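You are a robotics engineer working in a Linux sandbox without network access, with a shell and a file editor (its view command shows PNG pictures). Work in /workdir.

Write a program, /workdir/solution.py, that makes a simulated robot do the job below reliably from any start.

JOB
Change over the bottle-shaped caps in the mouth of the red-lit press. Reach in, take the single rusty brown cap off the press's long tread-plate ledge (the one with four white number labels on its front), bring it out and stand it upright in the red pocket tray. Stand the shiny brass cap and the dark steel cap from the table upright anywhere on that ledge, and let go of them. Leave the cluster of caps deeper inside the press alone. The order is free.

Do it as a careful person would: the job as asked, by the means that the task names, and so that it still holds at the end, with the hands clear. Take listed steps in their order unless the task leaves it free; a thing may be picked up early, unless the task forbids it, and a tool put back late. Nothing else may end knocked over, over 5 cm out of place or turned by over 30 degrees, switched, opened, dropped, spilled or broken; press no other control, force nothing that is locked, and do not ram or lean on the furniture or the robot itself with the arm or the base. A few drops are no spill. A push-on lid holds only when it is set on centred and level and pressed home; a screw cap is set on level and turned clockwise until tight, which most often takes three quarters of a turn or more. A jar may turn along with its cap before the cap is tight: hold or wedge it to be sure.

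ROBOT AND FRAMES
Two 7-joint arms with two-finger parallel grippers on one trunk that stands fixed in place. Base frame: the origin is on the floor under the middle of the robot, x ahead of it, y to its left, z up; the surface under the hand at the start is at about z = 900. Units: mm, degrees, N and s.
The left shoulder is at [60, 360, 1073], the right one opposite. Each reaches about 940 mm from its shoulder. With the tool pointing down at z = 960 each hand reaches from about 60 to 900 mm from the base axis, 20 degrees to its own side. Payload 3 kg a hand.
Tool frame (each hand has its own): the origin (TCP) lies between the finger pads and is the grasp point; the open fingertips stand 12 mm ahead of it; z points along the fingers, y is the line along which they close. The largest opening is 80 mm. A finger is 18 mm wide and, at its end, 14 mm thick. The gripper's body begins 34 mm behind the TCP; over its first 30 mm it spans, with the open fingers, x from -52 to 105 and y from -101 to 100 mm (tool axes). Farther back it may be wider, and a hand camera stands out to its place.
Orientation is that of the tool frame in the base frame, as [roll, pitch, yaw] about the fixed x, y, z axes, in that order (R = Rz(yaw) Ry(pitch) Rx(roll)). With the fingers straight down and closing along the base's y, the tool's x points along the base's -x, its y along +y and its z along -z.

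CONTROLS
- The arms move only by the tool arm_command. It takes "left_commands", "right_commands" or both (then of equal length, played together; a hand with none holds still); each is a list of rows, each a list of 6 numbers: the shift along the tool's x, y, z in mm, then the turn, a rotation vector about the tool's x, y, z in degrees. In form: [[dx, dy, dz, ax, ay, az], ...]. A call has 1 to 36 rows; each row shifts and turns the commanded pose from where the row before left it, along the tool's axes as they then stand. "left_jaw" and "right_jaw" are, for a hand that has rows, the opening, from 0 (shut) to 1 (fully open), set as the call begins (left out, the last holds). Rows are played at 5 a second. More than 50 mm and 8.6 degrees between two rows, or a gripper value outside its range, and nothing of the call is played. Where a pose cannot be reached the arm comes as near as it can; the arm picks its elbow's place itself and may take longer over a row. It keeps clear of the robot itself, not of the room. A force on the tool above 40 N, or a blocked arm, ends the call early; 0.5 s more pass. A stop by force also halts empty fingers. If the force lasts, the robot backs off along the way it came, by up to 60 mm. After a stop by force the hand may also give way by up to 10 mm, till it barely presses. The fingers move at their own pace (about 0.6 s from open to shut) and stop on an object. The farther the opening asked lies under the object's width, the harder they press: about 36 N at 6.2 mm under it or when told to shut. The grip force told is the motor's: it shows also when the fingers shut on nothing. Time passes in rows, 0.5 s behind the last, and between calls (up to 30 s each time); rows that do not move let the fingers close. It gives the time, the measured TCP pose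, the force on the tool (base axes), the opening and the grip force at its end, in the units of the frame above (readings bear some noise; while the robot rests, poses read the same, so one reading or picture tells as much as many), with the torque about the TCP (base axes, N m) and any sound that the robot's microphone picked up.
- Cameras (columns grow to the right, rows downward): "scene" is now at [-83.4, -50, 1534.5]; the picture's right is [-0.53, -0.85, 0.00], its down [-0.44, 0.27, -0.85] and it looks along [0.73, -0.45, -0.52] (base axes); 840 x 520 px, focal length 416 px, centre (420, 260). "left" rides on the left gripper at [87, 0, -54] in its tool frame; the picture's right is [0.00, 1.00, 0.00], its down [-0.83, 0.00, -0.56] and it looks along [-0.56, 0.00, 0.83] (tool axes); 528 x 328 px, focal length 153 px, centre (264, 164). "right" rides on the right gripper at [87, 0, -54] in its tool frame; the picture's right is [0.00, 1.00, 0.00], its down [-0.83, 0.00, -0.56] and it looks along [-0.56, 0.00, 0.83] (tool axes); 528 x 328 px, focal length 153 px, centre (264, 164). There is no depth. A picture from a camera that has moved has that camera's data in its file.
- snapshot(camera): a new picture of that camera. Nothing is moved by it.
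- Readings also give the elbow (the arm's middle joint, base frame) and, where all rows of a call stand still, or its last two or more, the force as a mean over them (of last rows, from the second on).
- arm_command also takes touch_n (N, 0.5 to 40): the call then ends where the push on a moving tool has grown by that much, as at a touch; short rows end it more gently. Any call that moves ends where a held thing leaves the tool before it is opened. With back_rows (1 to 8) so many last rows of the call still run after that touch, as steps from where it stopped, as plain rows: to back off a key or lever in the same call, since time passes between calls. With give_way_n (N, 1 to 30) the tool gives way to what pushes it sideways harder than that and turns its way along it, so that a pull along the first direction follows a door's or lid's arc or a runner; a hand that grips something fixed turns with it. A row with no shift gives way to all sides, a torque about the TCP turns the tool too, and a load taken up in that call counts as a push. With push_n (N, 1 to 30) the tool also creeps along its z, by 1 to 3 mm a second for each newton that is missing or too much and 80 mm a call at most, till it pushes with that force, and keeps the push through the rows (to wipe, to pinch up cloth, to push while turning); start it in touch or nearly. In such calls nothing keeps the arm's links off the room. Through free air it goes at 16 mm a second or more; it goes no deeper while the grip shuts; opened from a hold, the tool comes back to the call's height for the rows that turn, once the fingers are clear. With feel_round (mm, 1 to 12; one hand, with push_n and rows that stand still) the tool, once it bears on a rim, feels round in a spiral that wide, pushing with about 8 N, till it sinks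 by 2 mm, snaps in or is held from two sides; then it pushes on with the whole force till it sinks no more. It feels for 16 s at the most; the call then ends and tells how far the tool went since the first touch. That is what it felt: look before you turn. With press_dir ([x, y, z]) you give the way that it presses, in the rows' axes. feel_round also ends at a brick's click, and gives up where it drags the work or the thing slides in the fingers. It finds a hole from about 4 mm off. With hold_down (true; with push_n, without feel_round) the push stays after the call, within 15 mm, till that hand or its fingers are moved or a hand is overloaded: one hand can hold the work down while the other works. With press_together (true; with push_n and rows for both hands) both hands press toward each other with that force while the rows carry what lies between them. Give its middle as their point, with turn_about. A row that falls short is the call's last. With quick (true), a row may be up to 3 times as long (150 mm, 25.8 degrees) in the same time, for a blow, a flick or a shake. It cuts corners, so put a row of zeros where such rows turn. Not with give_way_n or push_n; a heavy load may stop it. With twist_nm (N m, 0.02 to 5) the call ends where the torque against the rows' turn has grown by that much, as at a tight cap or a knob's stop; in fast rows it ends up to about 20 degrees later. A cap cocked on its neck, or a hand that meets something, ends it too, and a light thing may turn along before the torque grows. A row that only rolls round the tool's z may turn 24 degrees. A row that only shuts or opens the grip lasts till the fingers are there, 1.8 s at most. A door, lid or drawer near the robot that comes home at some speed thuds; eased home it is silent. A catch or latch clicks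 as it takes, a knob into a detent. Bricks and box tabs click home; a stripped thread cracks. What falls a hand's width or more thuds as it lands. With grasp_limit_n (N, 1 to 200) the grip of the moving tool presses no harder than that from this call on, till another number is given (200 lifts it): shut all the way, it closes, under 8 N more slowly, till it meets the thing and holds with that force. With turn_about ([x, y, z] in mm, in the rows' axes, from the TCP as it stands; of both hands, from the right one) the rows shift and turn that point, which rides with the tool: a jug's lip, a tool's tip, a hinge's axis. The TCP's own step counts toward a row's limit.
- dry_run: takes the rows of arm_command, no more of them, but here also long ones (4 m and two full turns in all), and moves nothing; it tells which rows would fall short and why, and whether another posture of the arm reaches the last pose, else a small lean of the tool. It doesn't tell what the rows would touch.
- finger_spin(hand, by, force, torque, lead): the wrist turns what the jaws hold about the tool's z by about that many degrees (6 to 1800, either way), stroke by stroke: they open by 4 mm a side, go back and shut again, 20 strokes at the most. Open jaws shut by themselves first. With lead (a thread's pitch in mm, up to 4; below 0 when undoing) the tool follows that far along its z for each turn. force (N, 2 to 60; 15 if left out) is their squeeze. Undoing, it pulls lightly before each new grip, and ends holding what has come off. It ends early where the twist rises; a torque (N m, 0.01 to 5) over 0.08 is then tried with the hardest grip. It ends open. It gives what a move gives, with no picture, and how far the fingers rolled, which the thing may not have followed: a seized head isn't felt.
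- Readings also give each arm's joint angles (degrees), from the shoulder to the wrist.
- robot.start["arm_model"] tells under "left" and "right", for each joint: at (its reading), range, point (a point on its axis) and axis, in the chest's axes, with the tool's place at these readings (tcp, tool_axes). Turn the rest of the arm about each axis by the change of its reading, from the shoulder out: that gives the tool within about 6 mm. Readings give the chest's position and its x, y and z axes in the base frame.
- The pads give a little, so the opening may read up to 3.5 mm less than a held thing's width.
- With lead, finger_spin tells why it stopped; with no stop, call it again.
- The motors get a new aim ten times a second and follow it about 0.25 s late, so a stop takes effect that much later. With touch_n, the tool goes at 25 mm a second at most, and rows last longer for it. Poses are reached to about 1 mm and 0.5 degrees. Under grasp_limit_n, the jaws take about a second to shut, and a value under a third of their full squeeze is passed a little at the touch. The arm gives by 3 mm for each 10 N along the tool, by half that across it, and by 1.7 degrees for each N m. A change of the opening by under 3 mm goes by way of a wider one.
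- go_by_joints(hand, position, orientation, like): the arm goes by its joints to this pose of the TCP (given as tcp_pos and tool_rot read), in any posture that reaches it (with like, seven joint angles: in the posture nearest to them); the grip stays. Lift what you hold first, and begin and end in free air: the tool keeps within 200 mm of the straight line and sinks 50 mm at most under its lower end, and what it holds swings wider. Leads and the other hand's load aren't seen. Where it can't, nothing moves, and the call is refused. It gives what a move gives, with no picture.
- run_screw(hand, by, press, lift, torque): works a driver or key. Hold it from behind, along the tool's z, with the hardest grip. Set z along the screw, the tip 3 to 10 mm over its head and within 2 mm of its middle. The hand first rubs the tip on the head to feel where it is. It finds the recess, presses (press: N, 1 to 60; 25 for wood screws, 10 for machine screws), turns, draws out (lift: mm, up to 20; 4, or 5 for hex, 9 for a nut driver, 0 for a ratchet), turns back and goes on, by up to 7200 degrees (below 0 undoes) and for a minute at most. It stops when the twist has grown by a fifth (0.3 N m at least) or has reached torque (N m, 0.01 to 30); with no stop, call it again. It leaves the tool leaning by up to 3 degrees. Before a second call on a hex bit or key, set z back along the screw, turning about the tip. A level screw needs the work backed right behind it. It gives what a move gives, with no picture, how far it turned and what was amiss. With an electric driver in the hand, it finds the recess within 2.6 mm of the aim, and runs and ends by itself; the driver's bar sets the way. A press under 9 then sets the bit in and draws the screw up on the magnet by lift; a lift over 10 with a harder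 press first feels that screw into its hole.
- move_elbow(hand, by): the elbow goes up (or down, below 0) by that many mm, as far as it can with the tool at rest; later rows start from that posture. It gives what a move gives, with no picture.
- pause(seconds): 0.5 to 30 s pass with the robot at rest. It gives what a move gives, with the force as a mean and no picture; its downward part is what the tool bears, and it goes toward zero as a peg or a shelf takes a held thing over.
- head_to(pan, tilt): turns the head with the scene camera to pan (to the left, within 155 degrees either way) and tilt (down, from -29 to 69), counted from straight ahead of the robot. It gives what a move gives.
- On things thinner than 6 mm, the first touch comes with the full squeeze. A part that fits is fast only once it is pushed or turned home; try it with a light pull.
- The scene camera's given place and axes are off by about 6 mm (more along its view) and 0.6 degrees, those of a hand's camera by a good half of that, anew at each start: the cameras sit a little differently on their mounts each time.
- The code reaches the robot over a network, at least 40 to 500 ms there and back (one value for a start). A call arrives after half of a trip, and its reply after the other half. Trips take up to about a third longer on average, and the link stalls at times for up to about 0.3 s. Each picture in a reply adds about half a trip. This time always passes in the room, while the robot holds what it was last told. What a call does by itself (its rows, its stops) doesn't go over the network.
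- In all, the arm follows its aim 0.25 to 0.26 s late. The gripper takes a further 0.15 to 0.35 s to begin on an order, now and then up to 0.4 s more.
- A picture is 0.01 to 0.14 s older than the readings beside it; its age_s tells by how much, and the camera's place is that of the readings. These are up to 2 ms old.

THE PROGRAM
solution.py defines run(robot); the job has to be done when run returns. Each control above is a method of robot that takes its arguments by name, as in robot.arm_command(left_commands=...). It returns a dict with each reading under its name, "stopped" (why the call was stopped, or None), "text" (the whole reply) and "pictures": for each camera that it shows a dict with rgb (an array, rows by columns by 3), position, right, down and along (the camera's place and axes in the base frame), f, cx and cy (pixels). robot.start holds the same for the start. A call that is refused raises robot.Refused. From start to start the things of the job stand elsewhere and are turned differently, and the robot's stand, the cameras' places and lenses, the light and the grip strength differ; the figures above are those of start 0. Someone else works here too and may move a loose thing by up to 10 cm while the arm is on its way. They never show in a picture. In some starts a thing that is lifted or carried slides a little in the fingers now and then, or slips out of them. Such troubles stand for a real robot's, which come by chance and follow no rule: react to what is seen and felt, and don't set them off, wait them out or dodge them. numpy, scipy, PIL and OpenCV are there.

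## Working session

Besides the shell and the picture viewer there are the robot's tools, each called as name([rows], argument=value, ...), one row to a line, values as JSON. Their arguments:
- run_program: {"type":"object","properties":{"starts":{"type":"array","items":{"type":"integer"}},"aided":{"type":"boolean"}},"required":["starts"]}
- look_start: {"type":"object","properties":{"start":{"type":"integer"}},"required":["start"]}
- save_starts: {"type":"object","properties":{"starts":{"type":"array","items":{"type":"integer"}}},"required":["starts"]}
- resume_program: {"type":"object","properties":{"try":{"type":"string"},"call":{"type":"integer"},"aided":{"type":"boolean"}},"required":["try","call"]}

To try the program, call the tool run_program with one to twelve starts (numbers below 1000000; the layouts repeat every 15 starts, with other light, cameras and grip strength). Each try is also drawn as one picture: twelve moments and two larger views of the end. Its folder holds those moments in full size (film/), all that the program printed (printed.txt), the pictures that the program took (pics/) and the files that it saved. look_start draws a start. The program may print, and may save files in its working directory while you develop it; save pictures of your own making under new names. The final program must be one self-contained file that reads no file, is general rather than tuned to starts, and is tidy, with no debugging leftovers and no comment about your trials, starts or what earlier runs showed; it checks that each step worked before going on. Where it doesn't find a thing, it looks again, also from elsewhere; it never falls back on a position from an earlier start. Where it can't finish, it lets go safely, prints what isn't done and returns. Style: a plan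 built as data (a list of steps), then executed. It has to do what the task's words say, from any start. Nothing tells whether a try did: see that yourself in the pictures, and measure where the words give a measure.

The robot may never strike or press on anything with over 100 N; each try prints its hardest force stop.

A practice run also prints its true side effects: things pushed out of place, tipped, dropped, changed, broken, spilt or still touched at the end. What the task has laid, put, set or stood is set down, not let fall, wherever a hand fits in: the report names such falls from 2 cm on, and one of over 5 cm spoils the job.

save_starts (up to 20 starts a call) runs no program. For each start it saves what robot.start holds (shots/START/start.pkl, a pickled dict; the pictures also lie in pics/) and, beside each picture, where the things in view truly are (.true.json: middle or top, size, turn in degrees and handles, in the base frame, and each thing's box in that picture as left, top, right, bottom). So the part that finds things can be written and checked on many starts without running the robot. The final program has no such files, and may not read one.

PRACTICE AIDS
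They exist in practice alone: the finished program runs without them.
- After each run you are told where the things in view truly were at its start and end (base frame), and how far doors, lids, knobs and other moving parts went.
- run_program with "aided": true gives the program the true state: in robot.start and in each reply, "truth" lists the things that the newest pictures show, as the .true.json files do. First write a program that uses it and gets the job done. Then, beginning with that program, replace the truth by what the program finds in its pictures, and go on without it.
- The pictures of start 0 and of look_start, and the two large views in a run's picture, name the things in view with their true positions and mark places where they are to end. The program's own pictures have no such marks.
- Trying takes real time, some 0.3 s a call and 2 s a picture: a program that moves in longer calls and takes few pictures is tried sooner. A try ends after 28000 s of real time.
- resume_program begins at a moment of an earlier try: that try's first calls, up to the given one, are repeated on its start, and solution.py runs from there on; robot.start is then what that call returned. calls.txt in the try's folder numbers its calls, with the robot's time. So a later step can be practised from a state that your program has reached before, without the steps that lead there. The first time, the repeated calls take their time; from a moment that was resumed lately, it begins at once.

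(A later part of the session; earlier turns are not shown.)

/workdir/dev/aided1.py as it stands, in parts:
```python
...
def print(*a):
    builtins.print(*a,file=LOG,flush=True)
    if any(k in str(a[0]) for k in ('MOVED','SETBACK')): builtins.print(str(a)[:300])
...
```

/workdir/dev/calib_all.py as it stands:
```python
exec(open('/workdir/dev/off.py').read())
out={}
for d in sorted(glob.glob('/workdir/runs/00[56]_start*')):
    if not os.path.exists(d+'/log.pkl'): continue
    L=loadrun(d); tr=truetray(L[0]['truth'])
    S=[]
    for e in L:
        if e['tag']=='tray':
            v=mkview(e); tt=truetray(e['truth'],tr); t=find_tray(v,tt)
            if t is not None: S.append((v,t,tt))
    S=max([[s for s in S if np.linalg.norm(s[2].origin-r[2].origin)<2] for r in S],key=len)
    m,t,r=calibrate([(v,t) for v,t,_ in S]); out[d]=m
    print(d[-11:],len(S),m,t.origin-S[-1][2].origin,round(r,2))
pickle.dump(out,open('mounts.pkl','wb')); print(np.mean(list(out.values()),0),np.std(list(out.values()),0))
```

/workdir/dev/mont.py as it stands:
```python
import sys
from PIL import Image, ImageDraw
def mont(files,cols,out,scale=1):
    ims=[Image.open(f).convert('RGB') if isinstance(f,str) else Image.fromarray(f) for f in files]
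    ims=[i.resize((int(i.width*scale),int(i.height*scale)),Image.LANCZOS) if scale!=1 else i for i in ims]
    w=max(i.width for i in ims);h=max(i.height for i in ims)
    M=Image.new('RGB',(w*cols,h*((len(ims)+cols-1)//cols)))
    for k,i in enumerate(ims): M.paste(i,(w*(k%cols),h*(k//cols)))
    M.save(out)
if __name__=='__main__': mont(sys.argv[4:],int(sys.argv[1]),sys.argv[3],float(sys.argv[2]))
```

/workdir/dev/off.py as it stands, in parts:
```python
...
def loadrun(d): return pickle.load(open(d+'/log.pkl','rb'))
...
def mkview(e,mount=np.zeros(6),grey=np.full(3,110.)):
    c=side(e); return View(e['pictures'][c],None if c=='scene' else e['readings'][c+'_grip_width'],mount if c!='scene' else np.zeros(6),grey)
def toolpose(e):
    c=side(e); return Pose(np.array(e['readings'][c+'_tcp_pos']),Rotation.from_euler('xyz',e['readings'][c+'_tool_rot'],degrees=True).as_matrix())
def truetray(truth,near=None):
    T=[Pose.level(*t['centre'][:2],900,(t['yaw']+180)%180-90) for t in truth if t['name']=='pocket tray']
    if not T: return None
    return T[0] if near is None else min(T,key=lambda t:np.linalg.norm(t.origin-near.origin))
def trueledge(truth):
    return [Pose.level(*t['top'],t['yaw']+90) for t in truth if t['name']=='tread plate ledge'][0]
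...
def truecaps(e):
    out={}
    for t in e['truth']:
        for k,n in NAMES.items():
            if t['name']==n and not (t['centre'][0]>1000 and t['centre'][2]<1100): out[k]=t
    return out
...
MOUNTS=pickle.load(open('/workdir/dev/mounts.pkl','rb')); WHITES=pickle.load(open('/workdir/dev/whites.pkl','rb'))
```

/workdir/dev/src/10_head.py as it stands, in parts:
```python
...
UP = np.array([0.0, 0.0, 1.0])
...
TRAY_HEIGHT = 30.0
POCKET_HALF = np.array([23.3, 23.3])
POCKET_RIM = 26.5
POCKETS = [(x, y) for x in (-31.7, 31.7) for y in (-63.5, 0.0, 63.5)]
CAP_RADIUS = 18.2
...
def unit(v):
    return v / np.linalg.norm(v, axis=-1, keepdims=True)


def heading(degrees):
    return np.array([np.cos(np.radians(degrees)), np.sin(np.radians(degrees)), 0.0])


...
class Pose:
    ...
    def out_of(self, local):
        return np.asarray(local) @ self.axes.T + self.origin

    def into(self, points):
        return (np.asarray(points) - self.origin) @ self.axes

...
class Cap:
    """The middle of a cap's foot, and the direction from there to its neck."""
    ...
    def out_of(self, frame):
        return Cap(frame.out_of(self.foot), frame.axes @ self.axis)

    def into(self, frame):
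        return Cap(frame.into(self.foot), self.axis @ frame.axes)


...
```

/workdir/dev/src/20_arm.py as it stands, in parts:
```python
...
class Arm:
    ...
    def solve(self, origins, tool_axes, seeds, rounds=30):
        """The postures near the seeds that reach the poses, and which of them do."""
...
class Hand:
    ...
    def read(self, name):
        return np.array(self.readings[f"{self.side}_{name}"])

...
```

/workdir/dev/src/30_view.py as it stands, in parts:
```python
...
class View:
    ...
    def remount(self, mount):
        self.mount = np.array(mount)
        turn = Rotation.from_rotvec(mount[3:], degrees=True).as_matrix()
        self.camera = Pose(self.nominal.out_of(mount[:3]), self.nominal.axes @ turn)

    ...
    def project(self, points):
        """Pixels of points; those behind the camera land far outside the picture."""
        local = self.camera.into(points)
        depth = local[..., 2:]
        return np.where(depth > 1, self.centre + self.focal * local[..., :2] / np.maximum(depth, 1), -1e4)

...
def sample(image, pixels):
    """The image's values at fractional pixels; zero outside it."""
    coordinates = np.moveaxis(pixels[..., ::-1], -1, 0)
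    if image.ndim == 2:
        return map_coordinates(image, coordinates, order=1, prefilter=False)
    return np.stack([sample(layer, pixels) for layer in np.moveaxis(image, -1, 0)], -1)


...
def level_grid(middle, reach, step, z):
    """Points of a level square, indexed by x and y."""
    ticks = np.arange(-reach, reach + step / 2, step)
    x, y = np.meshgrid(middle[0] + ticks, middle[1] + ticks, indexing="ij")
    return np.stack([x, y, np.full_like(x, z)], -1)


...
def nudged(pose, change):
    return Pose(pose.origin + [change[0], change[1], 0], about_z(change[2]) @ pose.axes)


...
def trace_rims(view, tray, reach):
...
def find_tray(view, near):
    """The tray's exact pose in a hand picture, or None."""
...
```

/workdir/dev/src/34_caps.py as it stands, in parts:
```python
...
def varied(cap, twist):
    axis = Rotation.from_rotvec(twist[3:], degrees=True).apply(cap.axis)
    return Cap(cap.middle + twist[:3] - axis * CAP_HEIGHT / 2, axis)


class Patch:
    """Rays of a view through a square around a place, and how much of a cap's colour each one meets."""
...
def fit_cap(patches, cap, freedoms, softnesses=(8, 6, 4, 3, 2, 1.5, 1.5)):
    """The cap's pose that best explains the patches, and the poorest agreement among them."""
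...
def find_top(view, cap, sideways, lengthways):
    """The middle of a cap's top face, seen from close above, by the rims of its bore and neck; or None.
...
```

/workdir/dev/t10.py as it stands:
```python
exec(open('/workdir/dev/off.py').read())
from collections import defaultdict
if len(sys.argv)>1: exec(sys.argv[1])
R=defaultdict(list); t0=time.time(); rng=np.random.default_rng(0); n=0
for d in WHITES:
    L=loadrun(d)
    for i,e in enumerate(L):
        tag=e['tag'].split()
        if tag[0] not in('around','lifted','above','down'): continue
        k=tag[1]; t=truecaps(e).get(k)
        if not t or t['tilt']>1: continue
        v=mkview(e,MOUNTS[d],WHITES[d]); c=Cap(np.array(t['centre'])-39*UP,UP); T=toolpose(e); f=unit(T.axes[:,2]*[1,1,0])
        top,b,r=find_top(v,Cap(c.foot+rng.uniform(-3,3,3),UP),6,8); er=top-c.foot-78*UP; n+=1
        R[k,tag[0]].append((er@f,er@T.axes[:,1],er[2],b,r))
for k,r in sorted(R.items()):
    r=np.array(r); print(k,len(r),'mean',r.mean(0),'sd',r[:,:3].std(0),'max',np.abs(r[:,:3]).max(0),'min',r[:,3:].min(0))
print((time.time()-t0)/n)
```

```bash
cd /workdir/dev; sed -i 's/POCKET_RIM = 26.5/POCKET_RIM = 24.0/' src/10_head.py; python calib_all.py | tail -15 | cut -c1-90;  sed -i 's/Cap(c.foot+rng.uniform(-3,3,3),UP),6,8)/Cap(c.foot+rng.uniform(-3,3,3)*[1,1,LEN>0],UP),6,LEN)/' t10.py; python t10.py LEN=0 | grep -v 'down\|lifted'; python t10.py LEN=8 | grep -v 'down\|lifted'
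cat > t11.py <<'E'
exec(open('/workdir/dev/off.py').read())
ims=[]
for d in list(WHITES)[1:5]:
    L=loadrun(d)
    for e in L:
        tag=e['tag'].split()
        if tag[0]!='lifted': continue
        k=tag[1]; t=truecaps(e).get(k)
        v=mkview(e,MOUNTS[d],WHITES[d]); c=Cap(np.array(t['centre'])-39*UP,UP)
        top,b,r=find_top(v,c,6,0); g=level_grid(top,14,0.1,top[2]); im=np.uint8(np.clip(sample(v.rgb,v.project(g))*1.3,0,255)).copy()
        for r in (2.6,6,7,8):
            for a in range(0,360,45): cv2.circle(im,tuple(np.int32(140+heading(a)[:2]*r*10).tolist()),1,(0,255,0))
        ims.append(im)
mont(ims,6,'/tmp/a.png')
E
python t11.py
```

```text
/005_start0 4 [-1.62  3.76  0.17  0.32 -0.53  0.46] [-0.66 -0.05  0.  ] 0.16
/005_start6 3 [1.77 2.06 1.39 0.04 0.   0.8 ] [-1.56  0.8   0.  ] 0.15
/006_start1 3 [-2.45  1.02 -2.64  0.09 -0.15 -0.3 ] [-0.37  0.62  0.  ] 0.11
006_start10 4 [-3.81  2.33 -3.02  0.24 -0.49  0.28] [-0.35 -0.27  0.  ] 0.14
006_start11 4 [ 1.82  0.04 -0.71  0.2  -0.07  0.08] [-0.14  0.76  0.  ] 0.15
006_start13 3 [-2.72 -0.73 -0.59  0.01 -0.06 -0.02] [-0.28 -0.47  0.  ] 0.11
/006_start2 3 [ 0.83 -0.93  2.34 -0.05 -0.3  -0.43] [0.16 1.01 0.  ] 0.12
/006_start3 4 [-4.41  0.95 -1.49 -0.03 -0.19  0.52] [0.09 0.78 0.  ] 0.19
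/006_start4 4 [ 0.82  0.44  7.31 -0.   -0.11  0.5 ] [0.59 0.99 0.  ] 0.19
/006_start5 4 [-0.87  0.59 -5.59  0.25 -0.31  0.93] [-0.66 -0.72  0.  ] 0.17
/006_start6 3 [ 1.38  3.2  -0.31 -0.03  0.01  0.15] [-0.34 -0.61  0.  ] 0.12
/006_start7 4 [ 2.89  1.26  4.74  0.28  0.25 -0.14] [0.4  0.87 0.  ] 0.19
/006_start8 4 [-0.39  1.64 -0.49  0.28  0.02  0.54] [ 0.6 -1.3  0. ] 0.18
/006_start9 4 [-3.43  0.9  -1.29  0.18 -0.1   0.22] [-0.23  0.71  0.  ] 0.16
[-0.73  1.18 -0.01  0.13 -0.14  0.26] [2.29 1.29 3.11 0.13 0.2  0.38]
('brass', 'above') 10 mean [-0.41 -0.28  0.    0.86  0.79] sd [0.59 0.78 0.  ] max [1.35 1.55 0.  ] min [0.74 0.67]
('brass', 'around') 11 mean [ 0.05 -0.25  0.    0.84  0.72] sd [0.59 1.11 0.  ] max [1.04 2.34 0.  ] min [0.76 0.61]
('rusty', 'above') 11 mean [ 0.04 -0.02  0.    0.93  0.69] sd [0.69 1.04 0.  ] max [1.81 1.37 0.  ] min [0.89 0.61]
('rusty', 'around') 13 mean [-0.4  -0.3   0.    0.94  0.69] sd [0.58 0.49 0.  ] max [1.31 1.01 0.  ] min [0.91 0.64]
('steel', 'above') 9 mean [-0.72 -0.29  0.    0.92  0.81] sd [0.88 0.54 0.  ] max [1.88 1.45 0.  ] min [0.87 0.76]
('steel', 'around') 10 mean [ 0.02 -0.11  0.    0.84  0.81] sd [0.44 1.04 0.  ] max [1.23 1.83 0.  ] min [0.73 0.69]
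0.008746667513771662
('brass', 'above') 10 mean [-2.17 -0.23 -5.4   0.91  0.94] sd [0.77 0.7  1.24] max [3.39 1.37 6.93] min [0.83 0.86]
('brass', 'around') 11 mean [-0.91 -0.21 -2.57  0.88  0.78] sd [1.45 1.11 3.72] max [2.79 2.27 6.93] min [0.79 0.71]
('rusty', 'above') 11 mean [ 0.54 -0.04  1.13  0.92  0.76] sd [0.99 1.03 2.47] max [1.57 1.37 4.28] min [0.88 0.65]
('rusty', 'around') 13 mean [-0.45 -0.31 -0.39  0.95  0.73] sd [1.1  0.52 2.76] max [2.96 1.06 5.47] min [0.91 0.64]
('steel', 'above') 9 mean [-2.31 -0.2  -4.82  0.94  0.94] sd [0.89 0.69 0.6 ] max [3.96 1.25 6.16] min [0.9  0.89]
('steel', 'around') 10 mean [-1.43 -0.17 -3.8   0.9   0.87] sd [1.05 1.03 2.51] max [3.04 1.93 5.67] min [0.83 0.82]
0.0795549816555447
```

View /tmp/a.png

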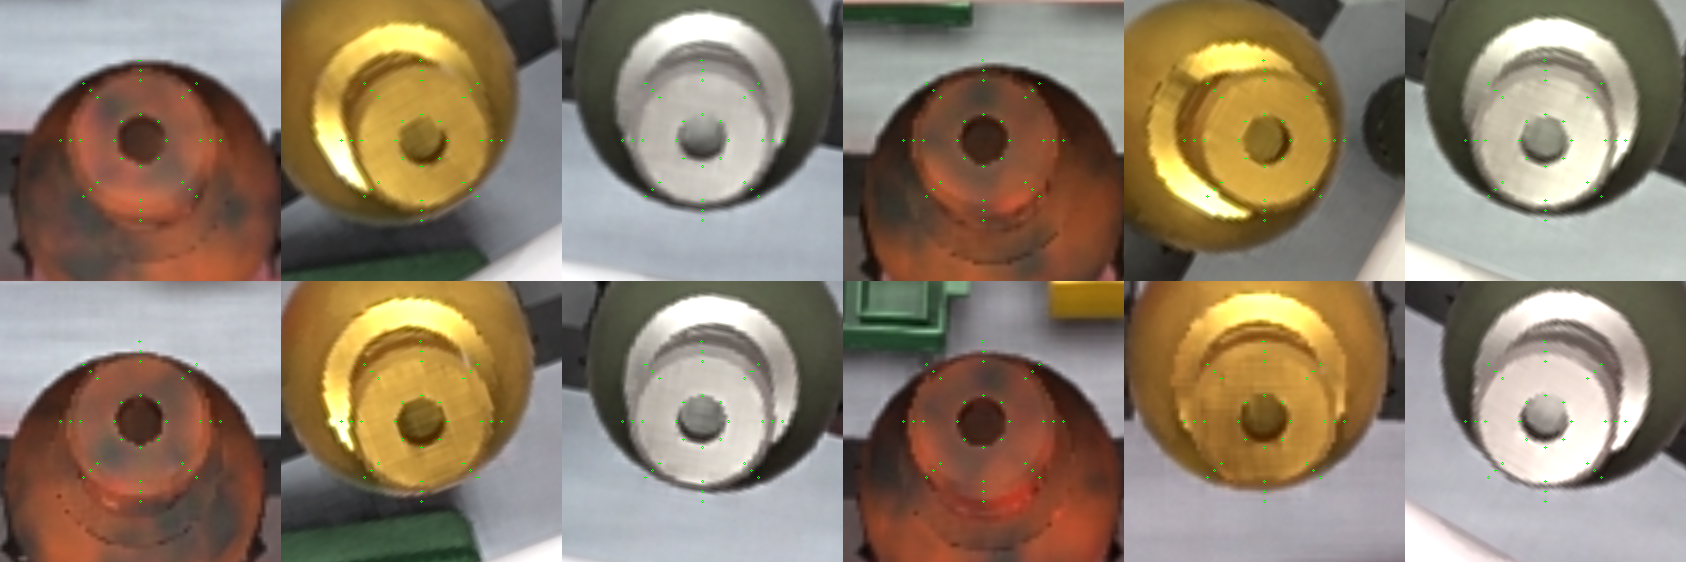

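```bash
cd /workdir/dev; cat > t12.py <<'E'
exec(open('/workdir/dev/off.py').read())
from scipy.optimize import least_squares
D=[]
for d in WHITES:
    L=loadrun(d); tr=truetray(L[0]['truth']); rec=dict(views=[],tops=[],trays=[])
    for e in L:
        tag=e['tag'].split()
        if tag[0]=='tray' or e['tag'] in('above rusty',):
            v=mkview(e,MOUNTS[d]); tt=truetray(e['truth'],tr); t=find_tray(v,tt)
            if t is None: continue
            if abs(t.yaw-tt.yaw)>90: t=nudged(t,[0,0,180])
            js=[j for j,x in enumerate(rec['trays']) if np.linalg.norm(x.origin-tt.origin)<2]
            if not js: rec['trays'].append(tt); js=[len(rec['trays'])-1]
            p,px,n=trace_rims(v,t,2.5); pk=np.array([POCKETS[k] for k in np.argmin([np.abs(p[:,:2]-q).max(1) for q in POCKETS],0)])
            rec['views'].append((v,js[0],pk,(p[:,:2]-pk)/23.3,px,n,tag[0]))
        if tag[0] in('around','above'):
            t=truecaps(e).get(tag[1])
            if t and t['tilt']<1:
                v=mkview(e,MOUNTS[d]); c=Cap(np.array(t['centre'])-39*UP,UP); top,_,_=find_top(v,c,5,0); rec['tops'].append((v,c.foot+78*UP,v.project(top)))
    D.append(rec)
names=['rim','px','py','half','f%','cx','cy','k1','top']
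def proj(v,P,G):
    l=v.camera.into(P); x=l[...,:2]/l[...,2:]; x=x*(1+G[7]*0.01*(x**2).sum(-1,keepdims=True)); return v.centre+G[5:7]+v.focal*(1+G[4]/100)*x
def runres(rec,G,x):
    out=[x[:6]/[2.5,2.5,3.5,.3,.3,.3]]
    for j in range(len(rec['trays'])): out.append(x[6+3*j:9+3*j]/[.5,.5,.5])
    for v,j,pk,lo,px,n,_ in rec['views']:
        v.remount(x[:6]); P=np.column_stack([pk/[31.7,63.5]*G[1:3]+lo*G[3],np.full(len(pk),G[0])])
        r=((proj(v,nudged(rec['trays'][j],x[6+3*j:9+3*j]).out_of(P),G)-px)*n).sum(1)/0.2; out.append(np.sign(r)*np.sqrt(2*np.log1p(r*r/2))*.35)
    for v,P,px in rec['tops']:
        v.remount(x[:6]); out.append((proj(v,P+G[8]*UP,G)-px)/1.2)
    return np.concatenate(out)
def fit(free):
    G=np.array([26.,31.7,63.5,23.3,0,0,0,0,0]); X=[np.r_[MOUNTS[d],np.zeros(3*len(r['trays']))] for d,r in zip(WHITES,D)]
    for it in range(9):
        A=np.zeros((len(free),)*2); b=np.zeros(len(free)); keep=[]
        for rec,x in zip(D,X):
            r=runres(rec,G,x); Jx=np.column_stack([(runres(rec,G,x+.01*e)-r)/.01 for e in np.eye(len(x))]); Jg=np.column_stack([(runres(rec,G+.01*np.eye(9)[k],x)-r)/.01 for k in free])
            S=np.linalg.inv(Jx.T@Jx); A+=Jg.T@Jg-Jg.T@Jx@S@Jx.T@Jg; b+=Jg.T@r-Jg.T@Jx@S@Jx.T@r; keep.append((S,Jx,Jg,r))
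        dg=-np.linalg.solve(A,b); G[free]+=dg
        for x,(S,Jx,Jg,r) in zip(X,keep): x-=S@Jx.T@(r+Jg@dg)
    print({names[k]:round(G[k].item(),2) for k in free},'cost',round(sum((runres(r,G,x)**2).sum() for r,x in zip(D,X))),'mean mount',np.mean([x[:6] for x in X],0),'sd',np.std([x[:6] for x in X],0))
fit([0,1,2,3]); fit([0,1,2,3,4]); fit([0,1,2,3,5,6]); fit([0,1,2,3,4,5,6,7]); fit(list(range(9)))
E
python t12.py
```

```text
{'rim': 26.18, 'px': 31.56, 'py': 63.0, 'half': 23.07} cost 1340 mean mount [-0.97  0.33 -1.05 -0.04 -0.09 -0.04] sd [2.27 1.25 3.17 0.09 0.17 0.17]
{'rim': 26.17, 'px': 31.56, 'py': 63.0, 'half': 23.07, 'f%': 0.02} cost 1341 mean mount [-0.97  0.33 -1.08 -0.04 -0.09 -0.04] sd [2.27 1.25 3.17 0.09 0.17 0.17]
{'rim': 26.16, 'px': 31.56, 'py': 63.0, 'half': 23.07, 'cx': 0.6, 'cy': -0.04} cost 1369 mean mount [-0.76  0.33 -1.02 -0.03  0.05  0.03] sd [2.28 1.24 3.15 0.09 0.17 0.16]
{'rim': 26.14, 'px': 31.55, 'py': 62.99, 'half': 23.06, 'f%': 0.11, 'cx': 0.61, 'cy': -0.08, 'k1': 0.25} cost 1354 mean mount [-0.76  0.32 -1.3  -0.01  0.05  0.03] sd [2.3  1.24 3.17 0.09 0.17 0.17]
{'rim': 26.3, 'px': 31.55, 'py': 62.98, 'half': 23.05, 'f%': 0.7, 'cx': 0.63, 'cy': 0.06, 'k1': 0.37, 'top': 2.49} cost 1329 mean mount [-0.75  0.6  -2.54  0.02  0.06  0.03] sd [2.28 1.21 3.17 0.09 0.17 0.18]
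```

```bash
cd /workdir/dev; sed -i 's/POCKET_RIM = 24.0/POCKET_RIM = 26.0/; s/POCKET_HALF = np.array(\[23.3, 23.3\])/POCKET_HALF = np.array([23.0, 23.0])/; s/for x in (-31.7, 31.7) for y in (-63.5, 0.0, 63.5)/for x in (-31.5, 31.5) for y in (-63.0, 0.0, 63.0)/' src/10_head.py; python calib_all.py | tail -4 | cut -c1-90; python t10.py LEN=0 | grep -v 'down\|lifted'
cat > t13.py <<'E'
exec(open('/workdir/dev/off.py').read())
# held cap: colour fit with free height / pitch, and pocket error in the view above the tray
from collections import defaultdict
R=defaultdict(list); rng=np.random.default_rng(0)
for d in WHITES:
    L=loadrun(d); tr=truetray(L[0]['truth'])
    for e in L:
        tag=e['tag'].split()
        if tag[0] not in('lifted','above','around'): continue
        k=tag[1]; t=truecaps(e).get(k)
        if not t or t['tilt']>1: continue
        v=mkview(e,MOUNTS[d],WHITES[d]); c=Cap(np.array(t['centre'])-39*UP,UP); T=toolpose(e); f=unit(T.axes[:,2]*[1,1,0]); y=T.axes[:,1]
        P=[Patch(v,k,c.foot+50*UP,36,1.2)]
        fr=np.zeros((6,3)); fr[:3,0]=f; fr[:3,1]=UP; fr[3:,2]=y
        c2,s=fit_cap(P,varied(c,fr@rng.uniform(-5,5,3)),fr,(4,3,2,1.5,1,1,1))
        sh=c2.foot+50*c2.axis-c.foot-50*UP
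        c3,s3=fit_cap(P,varied(c,fr@[3,0,0]),fr[:,:1],(3,2,1,1))
        R[k,tag[0]].append((sh@f,sh[2],np.degrees(c2.axis@f),s,(c3.foot-c.foot)@f,s3))
        if e['tag']=='above rusty':
            tt=truetray(e['truth'],tr); ft=find_tray(v,tt); top,_,_=find_top(v,c,5,0)
            er=(top-c.foot)-(ft.origin-tt.origin); R['pocket','x'].append((er@f,er@y,0,0))
for k,r in sorted(R.items()):
    r=np.array(r); print(k,len(r),'mean',r.mean(0),'sd',r.std(0),'min',r.min(0)[3::2])
E
python t13.py
```

```text
/006_start7 4 [ 2.91  0.09  3.93  0.03  0.32 -0.55] [0.42 0.76 0.  ] 0.13
/006_start8 4 [-0.29  0.58 -1.12  0.04  0.06  0.26] [ 0.68 -1.27  0.  ] 0.12
/006_start9 4 [-3.3  -0.13 -1.91 -0.05 -0.04 -0.21] [-0.16  0.6   0.  ] 0.11
[-0.63  0.5  -0.7  -0.04 -0.11 -0.1 ] [2.23 1.5  3.03 0.11 0.19 0.24]
('brass', 'above') 10 mean [-0.15 -0.04  0.    0.88  0.81] sd [0.47 0.96 0.  ] max [0.85 1.86 0.  ] min [0.78 0.72]
('brass', 'around') 11 mean [0.27 0.1  0.   0.84 0.71] sd [0.54 1.04 0.  ] max [1.33 1.98 0.  ] min [0.79 0.55]
('rusty', 'above') 11 mean [0.26 0.34 0.   0.94 0.66] sd [0.7  0.93 0.  ] max [1.52 1.42 0.  ] min [0.91 0.6 ]
('rusty', 'around') 13 mean [-0.2   0.03  0.    0.95  0.68] sd [0.57 0.61 0.  ] max [1.04 1.27 0.  ] min [0.92 0.63]
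('steel', 'above') 9 mean [-0.51  0.    0.    0.92  0.84] sd [0.85 0.65 0.  ] max [1.54 1.26 0.  ] min [0.88 0.81]
('steel', 'around') 10 mean [0.21 0.22 0.   0.87 0.8 ] sd [0.43 0.86 0.  ] max [0.89 1.32 0.  ] min [0.77 0.71]
0.008408396963089232
('brass', 'above') 10 mean [-0.74 -0.72  4.89  0.97 -0.98  0.96] sd [0.8  1.37 7.77 0.01 0.37 0.01] min [0.95 0.94]
('brass', 'around') 11 mean [-0.09  0.08  5.4   0.95 -0.56  0.95] sd [0.62 1.15 5.83 0.01 0.6  0.01] min [0.92 0.91]
('brass', 'lifted') 10 mean [ 0.03  2.41  5.12  0.96 -0.67  0.95] sd [0.52 6.3  6.57 0.03 0.55 0.03] min [0.88 0.88]
('pocket', 'x') 11 mean [-0.02  0.35  0.    0.  ] sd [0.5  0.25 0.   0.  ] min [0.]
('rusty', 'above') 11 mean [1.26 2.11 5.78 0.95 0.44 0.95] sd [0.99 1.13 7.01 0.01 0.78 0.01] min [0.92 0.92]
('rusty', 'around') 13 mean [ 1.05  3.61  5.42  0.93 -0.07  0.92] sd [0.83 1.41 8.5  0.03 0.55 0.04] min [0.82 0.81]
('rusty', 'lifted') 12 mean [0.83 1.48 5.08 0.94 0.18 0.94] sd [ 0.88  2.09 11.15  0.03  0.74  0.02] min [0.88 0.88]
('steel', 'above') 9 mean [-3.04 -7.02  0.48  0.55  0.25  0.43] sd [2.07 2.57 3.11 0.14 1.34 0.18] min [0.32 0.24]
('steel', 'around') 10 mean [-2.34 -3.36 -2.46  0.75 -1.51  0.73] sd [0.7  1.23 1.21 0.03 0.72 0.03] min [0.69 0.65]
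('steel', 'lifted') 10 mean [-2.57 -4.29 -2.66  0.76 -1.52  0.74] sd [0.91 3.61 1.23 0.02 0.67 0.02] min [0.73 0.7 ]
```

```bash
cd /workdir/dev; cat > t14.py <<'E'
exec(open('/workdir/dev/off.py').read())
d='/workdir/runs/006_start3'; L=loadrun(d); ld=trueledge(L[0]['truth'])
print(sorted({t['name'] for e in L for t in e['truth']}))
V=[mkview(L[i],MOUNTS[d],WHITES[d]) for i in (2,11,15,18)]
ims=[]
for z in (900,920,930,940):
    g=level_grid(ld.out_of([-330,-200,0]),200,1,z)[::-1,::-1]
    ims.append(np.uint8(np.stack([sample(v.rgb[...,1],v.project(g)) for v in V[:3]],-1)))
mont(ims,4,'/tmp/a.png')
E
python t14.py
```

```text
['brass master cap', 'inner left reject bin', 'inner right press ram', 'inner right reject bin', 'left start button', 'parts scale', 'parts scale tare button', 'pocket tray', 'right pin carriage', 'right press ram', 'right reject bin', 'right start button', 'ring lift switch', 'rusty cap', 'scouring sponge', 'stock steel cap', 'tread plate ledge', 'waiting steel cap']
```

View /tmp/a.png

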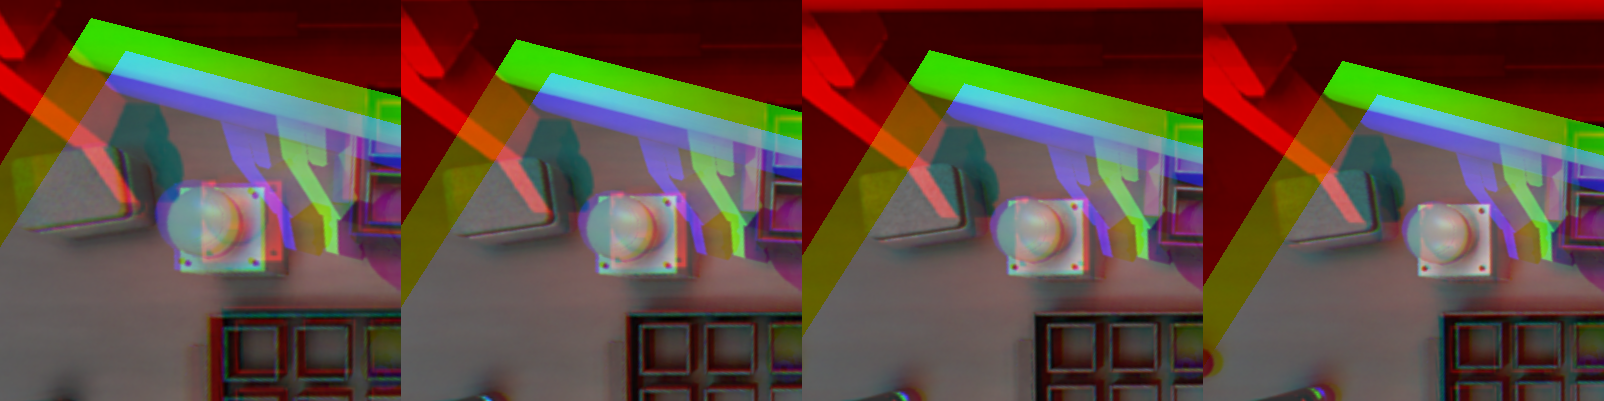

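```bash
cd /workdir/dev; cat > t14.py <<'E'
exec(open('/workdir/dev/off.py').read())
seen={}
for d in WHITES:
    L=loadrun(d); ld=trueledge(L[0]['truth'])
    for e in L:
        for t in e['truth']:
            if 'cap' in t['name'] and 'waiting' not in t['name']: continue
            p=np.array(t.get('centre',t.get('top',[0,0,0])),float); seen.setdefault(t['name'],{})[tuple((p-ld.origin*[1,1,0]).round().astype(int).tolist())]=(t.get('size'),t.get('yaw'))
for k,v in seen.items(): print(k,len(v),list(v.items())[:4])
E
python t14.py | cut -c1-330
```

```text
pocket tray 31 [((-490, -330, 915), ([232.0, 136.0, 30.0], -90.0)), ((-292, -460, 915), ([232.0, 136.0, 30.0], -93.0)), ((-588, -330, 915), ([232.0, 136.0, 30.0], -90.0)), ((-390, -460, 915), ([232.0, 136.0, 30.0], -93.0))]
tread plate ledge 1 [((0, 0, 1166), ([960.0, 120.0], -90.0))]
ring lift switch 2 [((-645, 690, 987), (None, None)), ((-644, 690, 987), (None, None))]
right start button 1 [((-370, -255, 962), (None, None))]
scouring sponge 13 [((-310, -110, 916), (None, None)), ((-408, -110, 916), (None, None)), ((-396, -110, 916), (None, None)), ((-443, -110, 916), (None, None))]
parts scale 1 [((-350, -750, 909), ([170.0, 220.0, 18.0], -90.0))]
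parts scale tare button 1 [((-436, -805, 919), (None, None))]
waiting steel cap 11 [((335, -387, 1239), ([37.0, 36.0, 78.0], 145.0)), ((347, -426, 1239), ([37.0, 36.0, 78.0], 67.0)), ((363, -356, 1239), ([37.0, 36.0, 78.0], -72.0)), ((375, -396, 1239), ([37.0, 36.0, 78.0], -160.0))]
right reject bin 1 [((161, -385, 967), ([206.0, 238.0, 135.0], -90.0))]
right pin carriage 1 [((380, -386, 1172), (None, None))]
inner right reject bin 1 [((161, -128, 967), ([206.0, 238.0, 135.0], -90.0))]
right press ram 1 [((375, -396, 1450), (None, None))]
left start button 1 [((-370, 255, 962), (None, None))]
inner left reject bin 1 [((161, 128, 967), ([206.0, 238.0, 135.0], -90.0))]
inner right press ram 1 [((375, -112, 1450), (None, None))]
gauge plunger 1 [((-610, -740, 1152), (None, None))]
breaker box door 1 [((-318, -1372, 1102), (None, None))]
wash pan 1 [((-390, -1000, 948), ([172.0, 168.0, 95.0], -90.0))]
```

```bash
cd /workdir/dev; cat > t14.py <<'E'
exec(open('/workdir/dev/off.py').read())
d='/workdir/runs/006_start3'; L=loadrun(d); ld=trueledge(L[0]['truth'])
ims=[]
for i in (2,7,1):
    v=mkview(L[i],MOUNTS[d],WHITES[d]); g=level_grid(ld.out_of([-300,-560,0]),480,1.6,900)[::-1,::-1]
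    im=np.uint8(np.clip(sample(v.rgb,v.project(g))*1.3,0,255)).copy()
    for t in range(-1000,200,100):
        c=int((-80-t)/1.6); cv2.line(im,(c,0),(c,600),(0,120,0)); cv2.putText(im,str(t),(c,10),0,.35,(0,255,0))
        r=int((180-t)/1.6); cv2.line(im,(0,r),(600,r),(0,120,0)); cv2.putText(im,str(t),(0,r),0,.35,(0,255,0))
    ims.append(im)
mont(ims,3,'/tmp/a.png')
E
python t14.py
```

```text
(no output)
```

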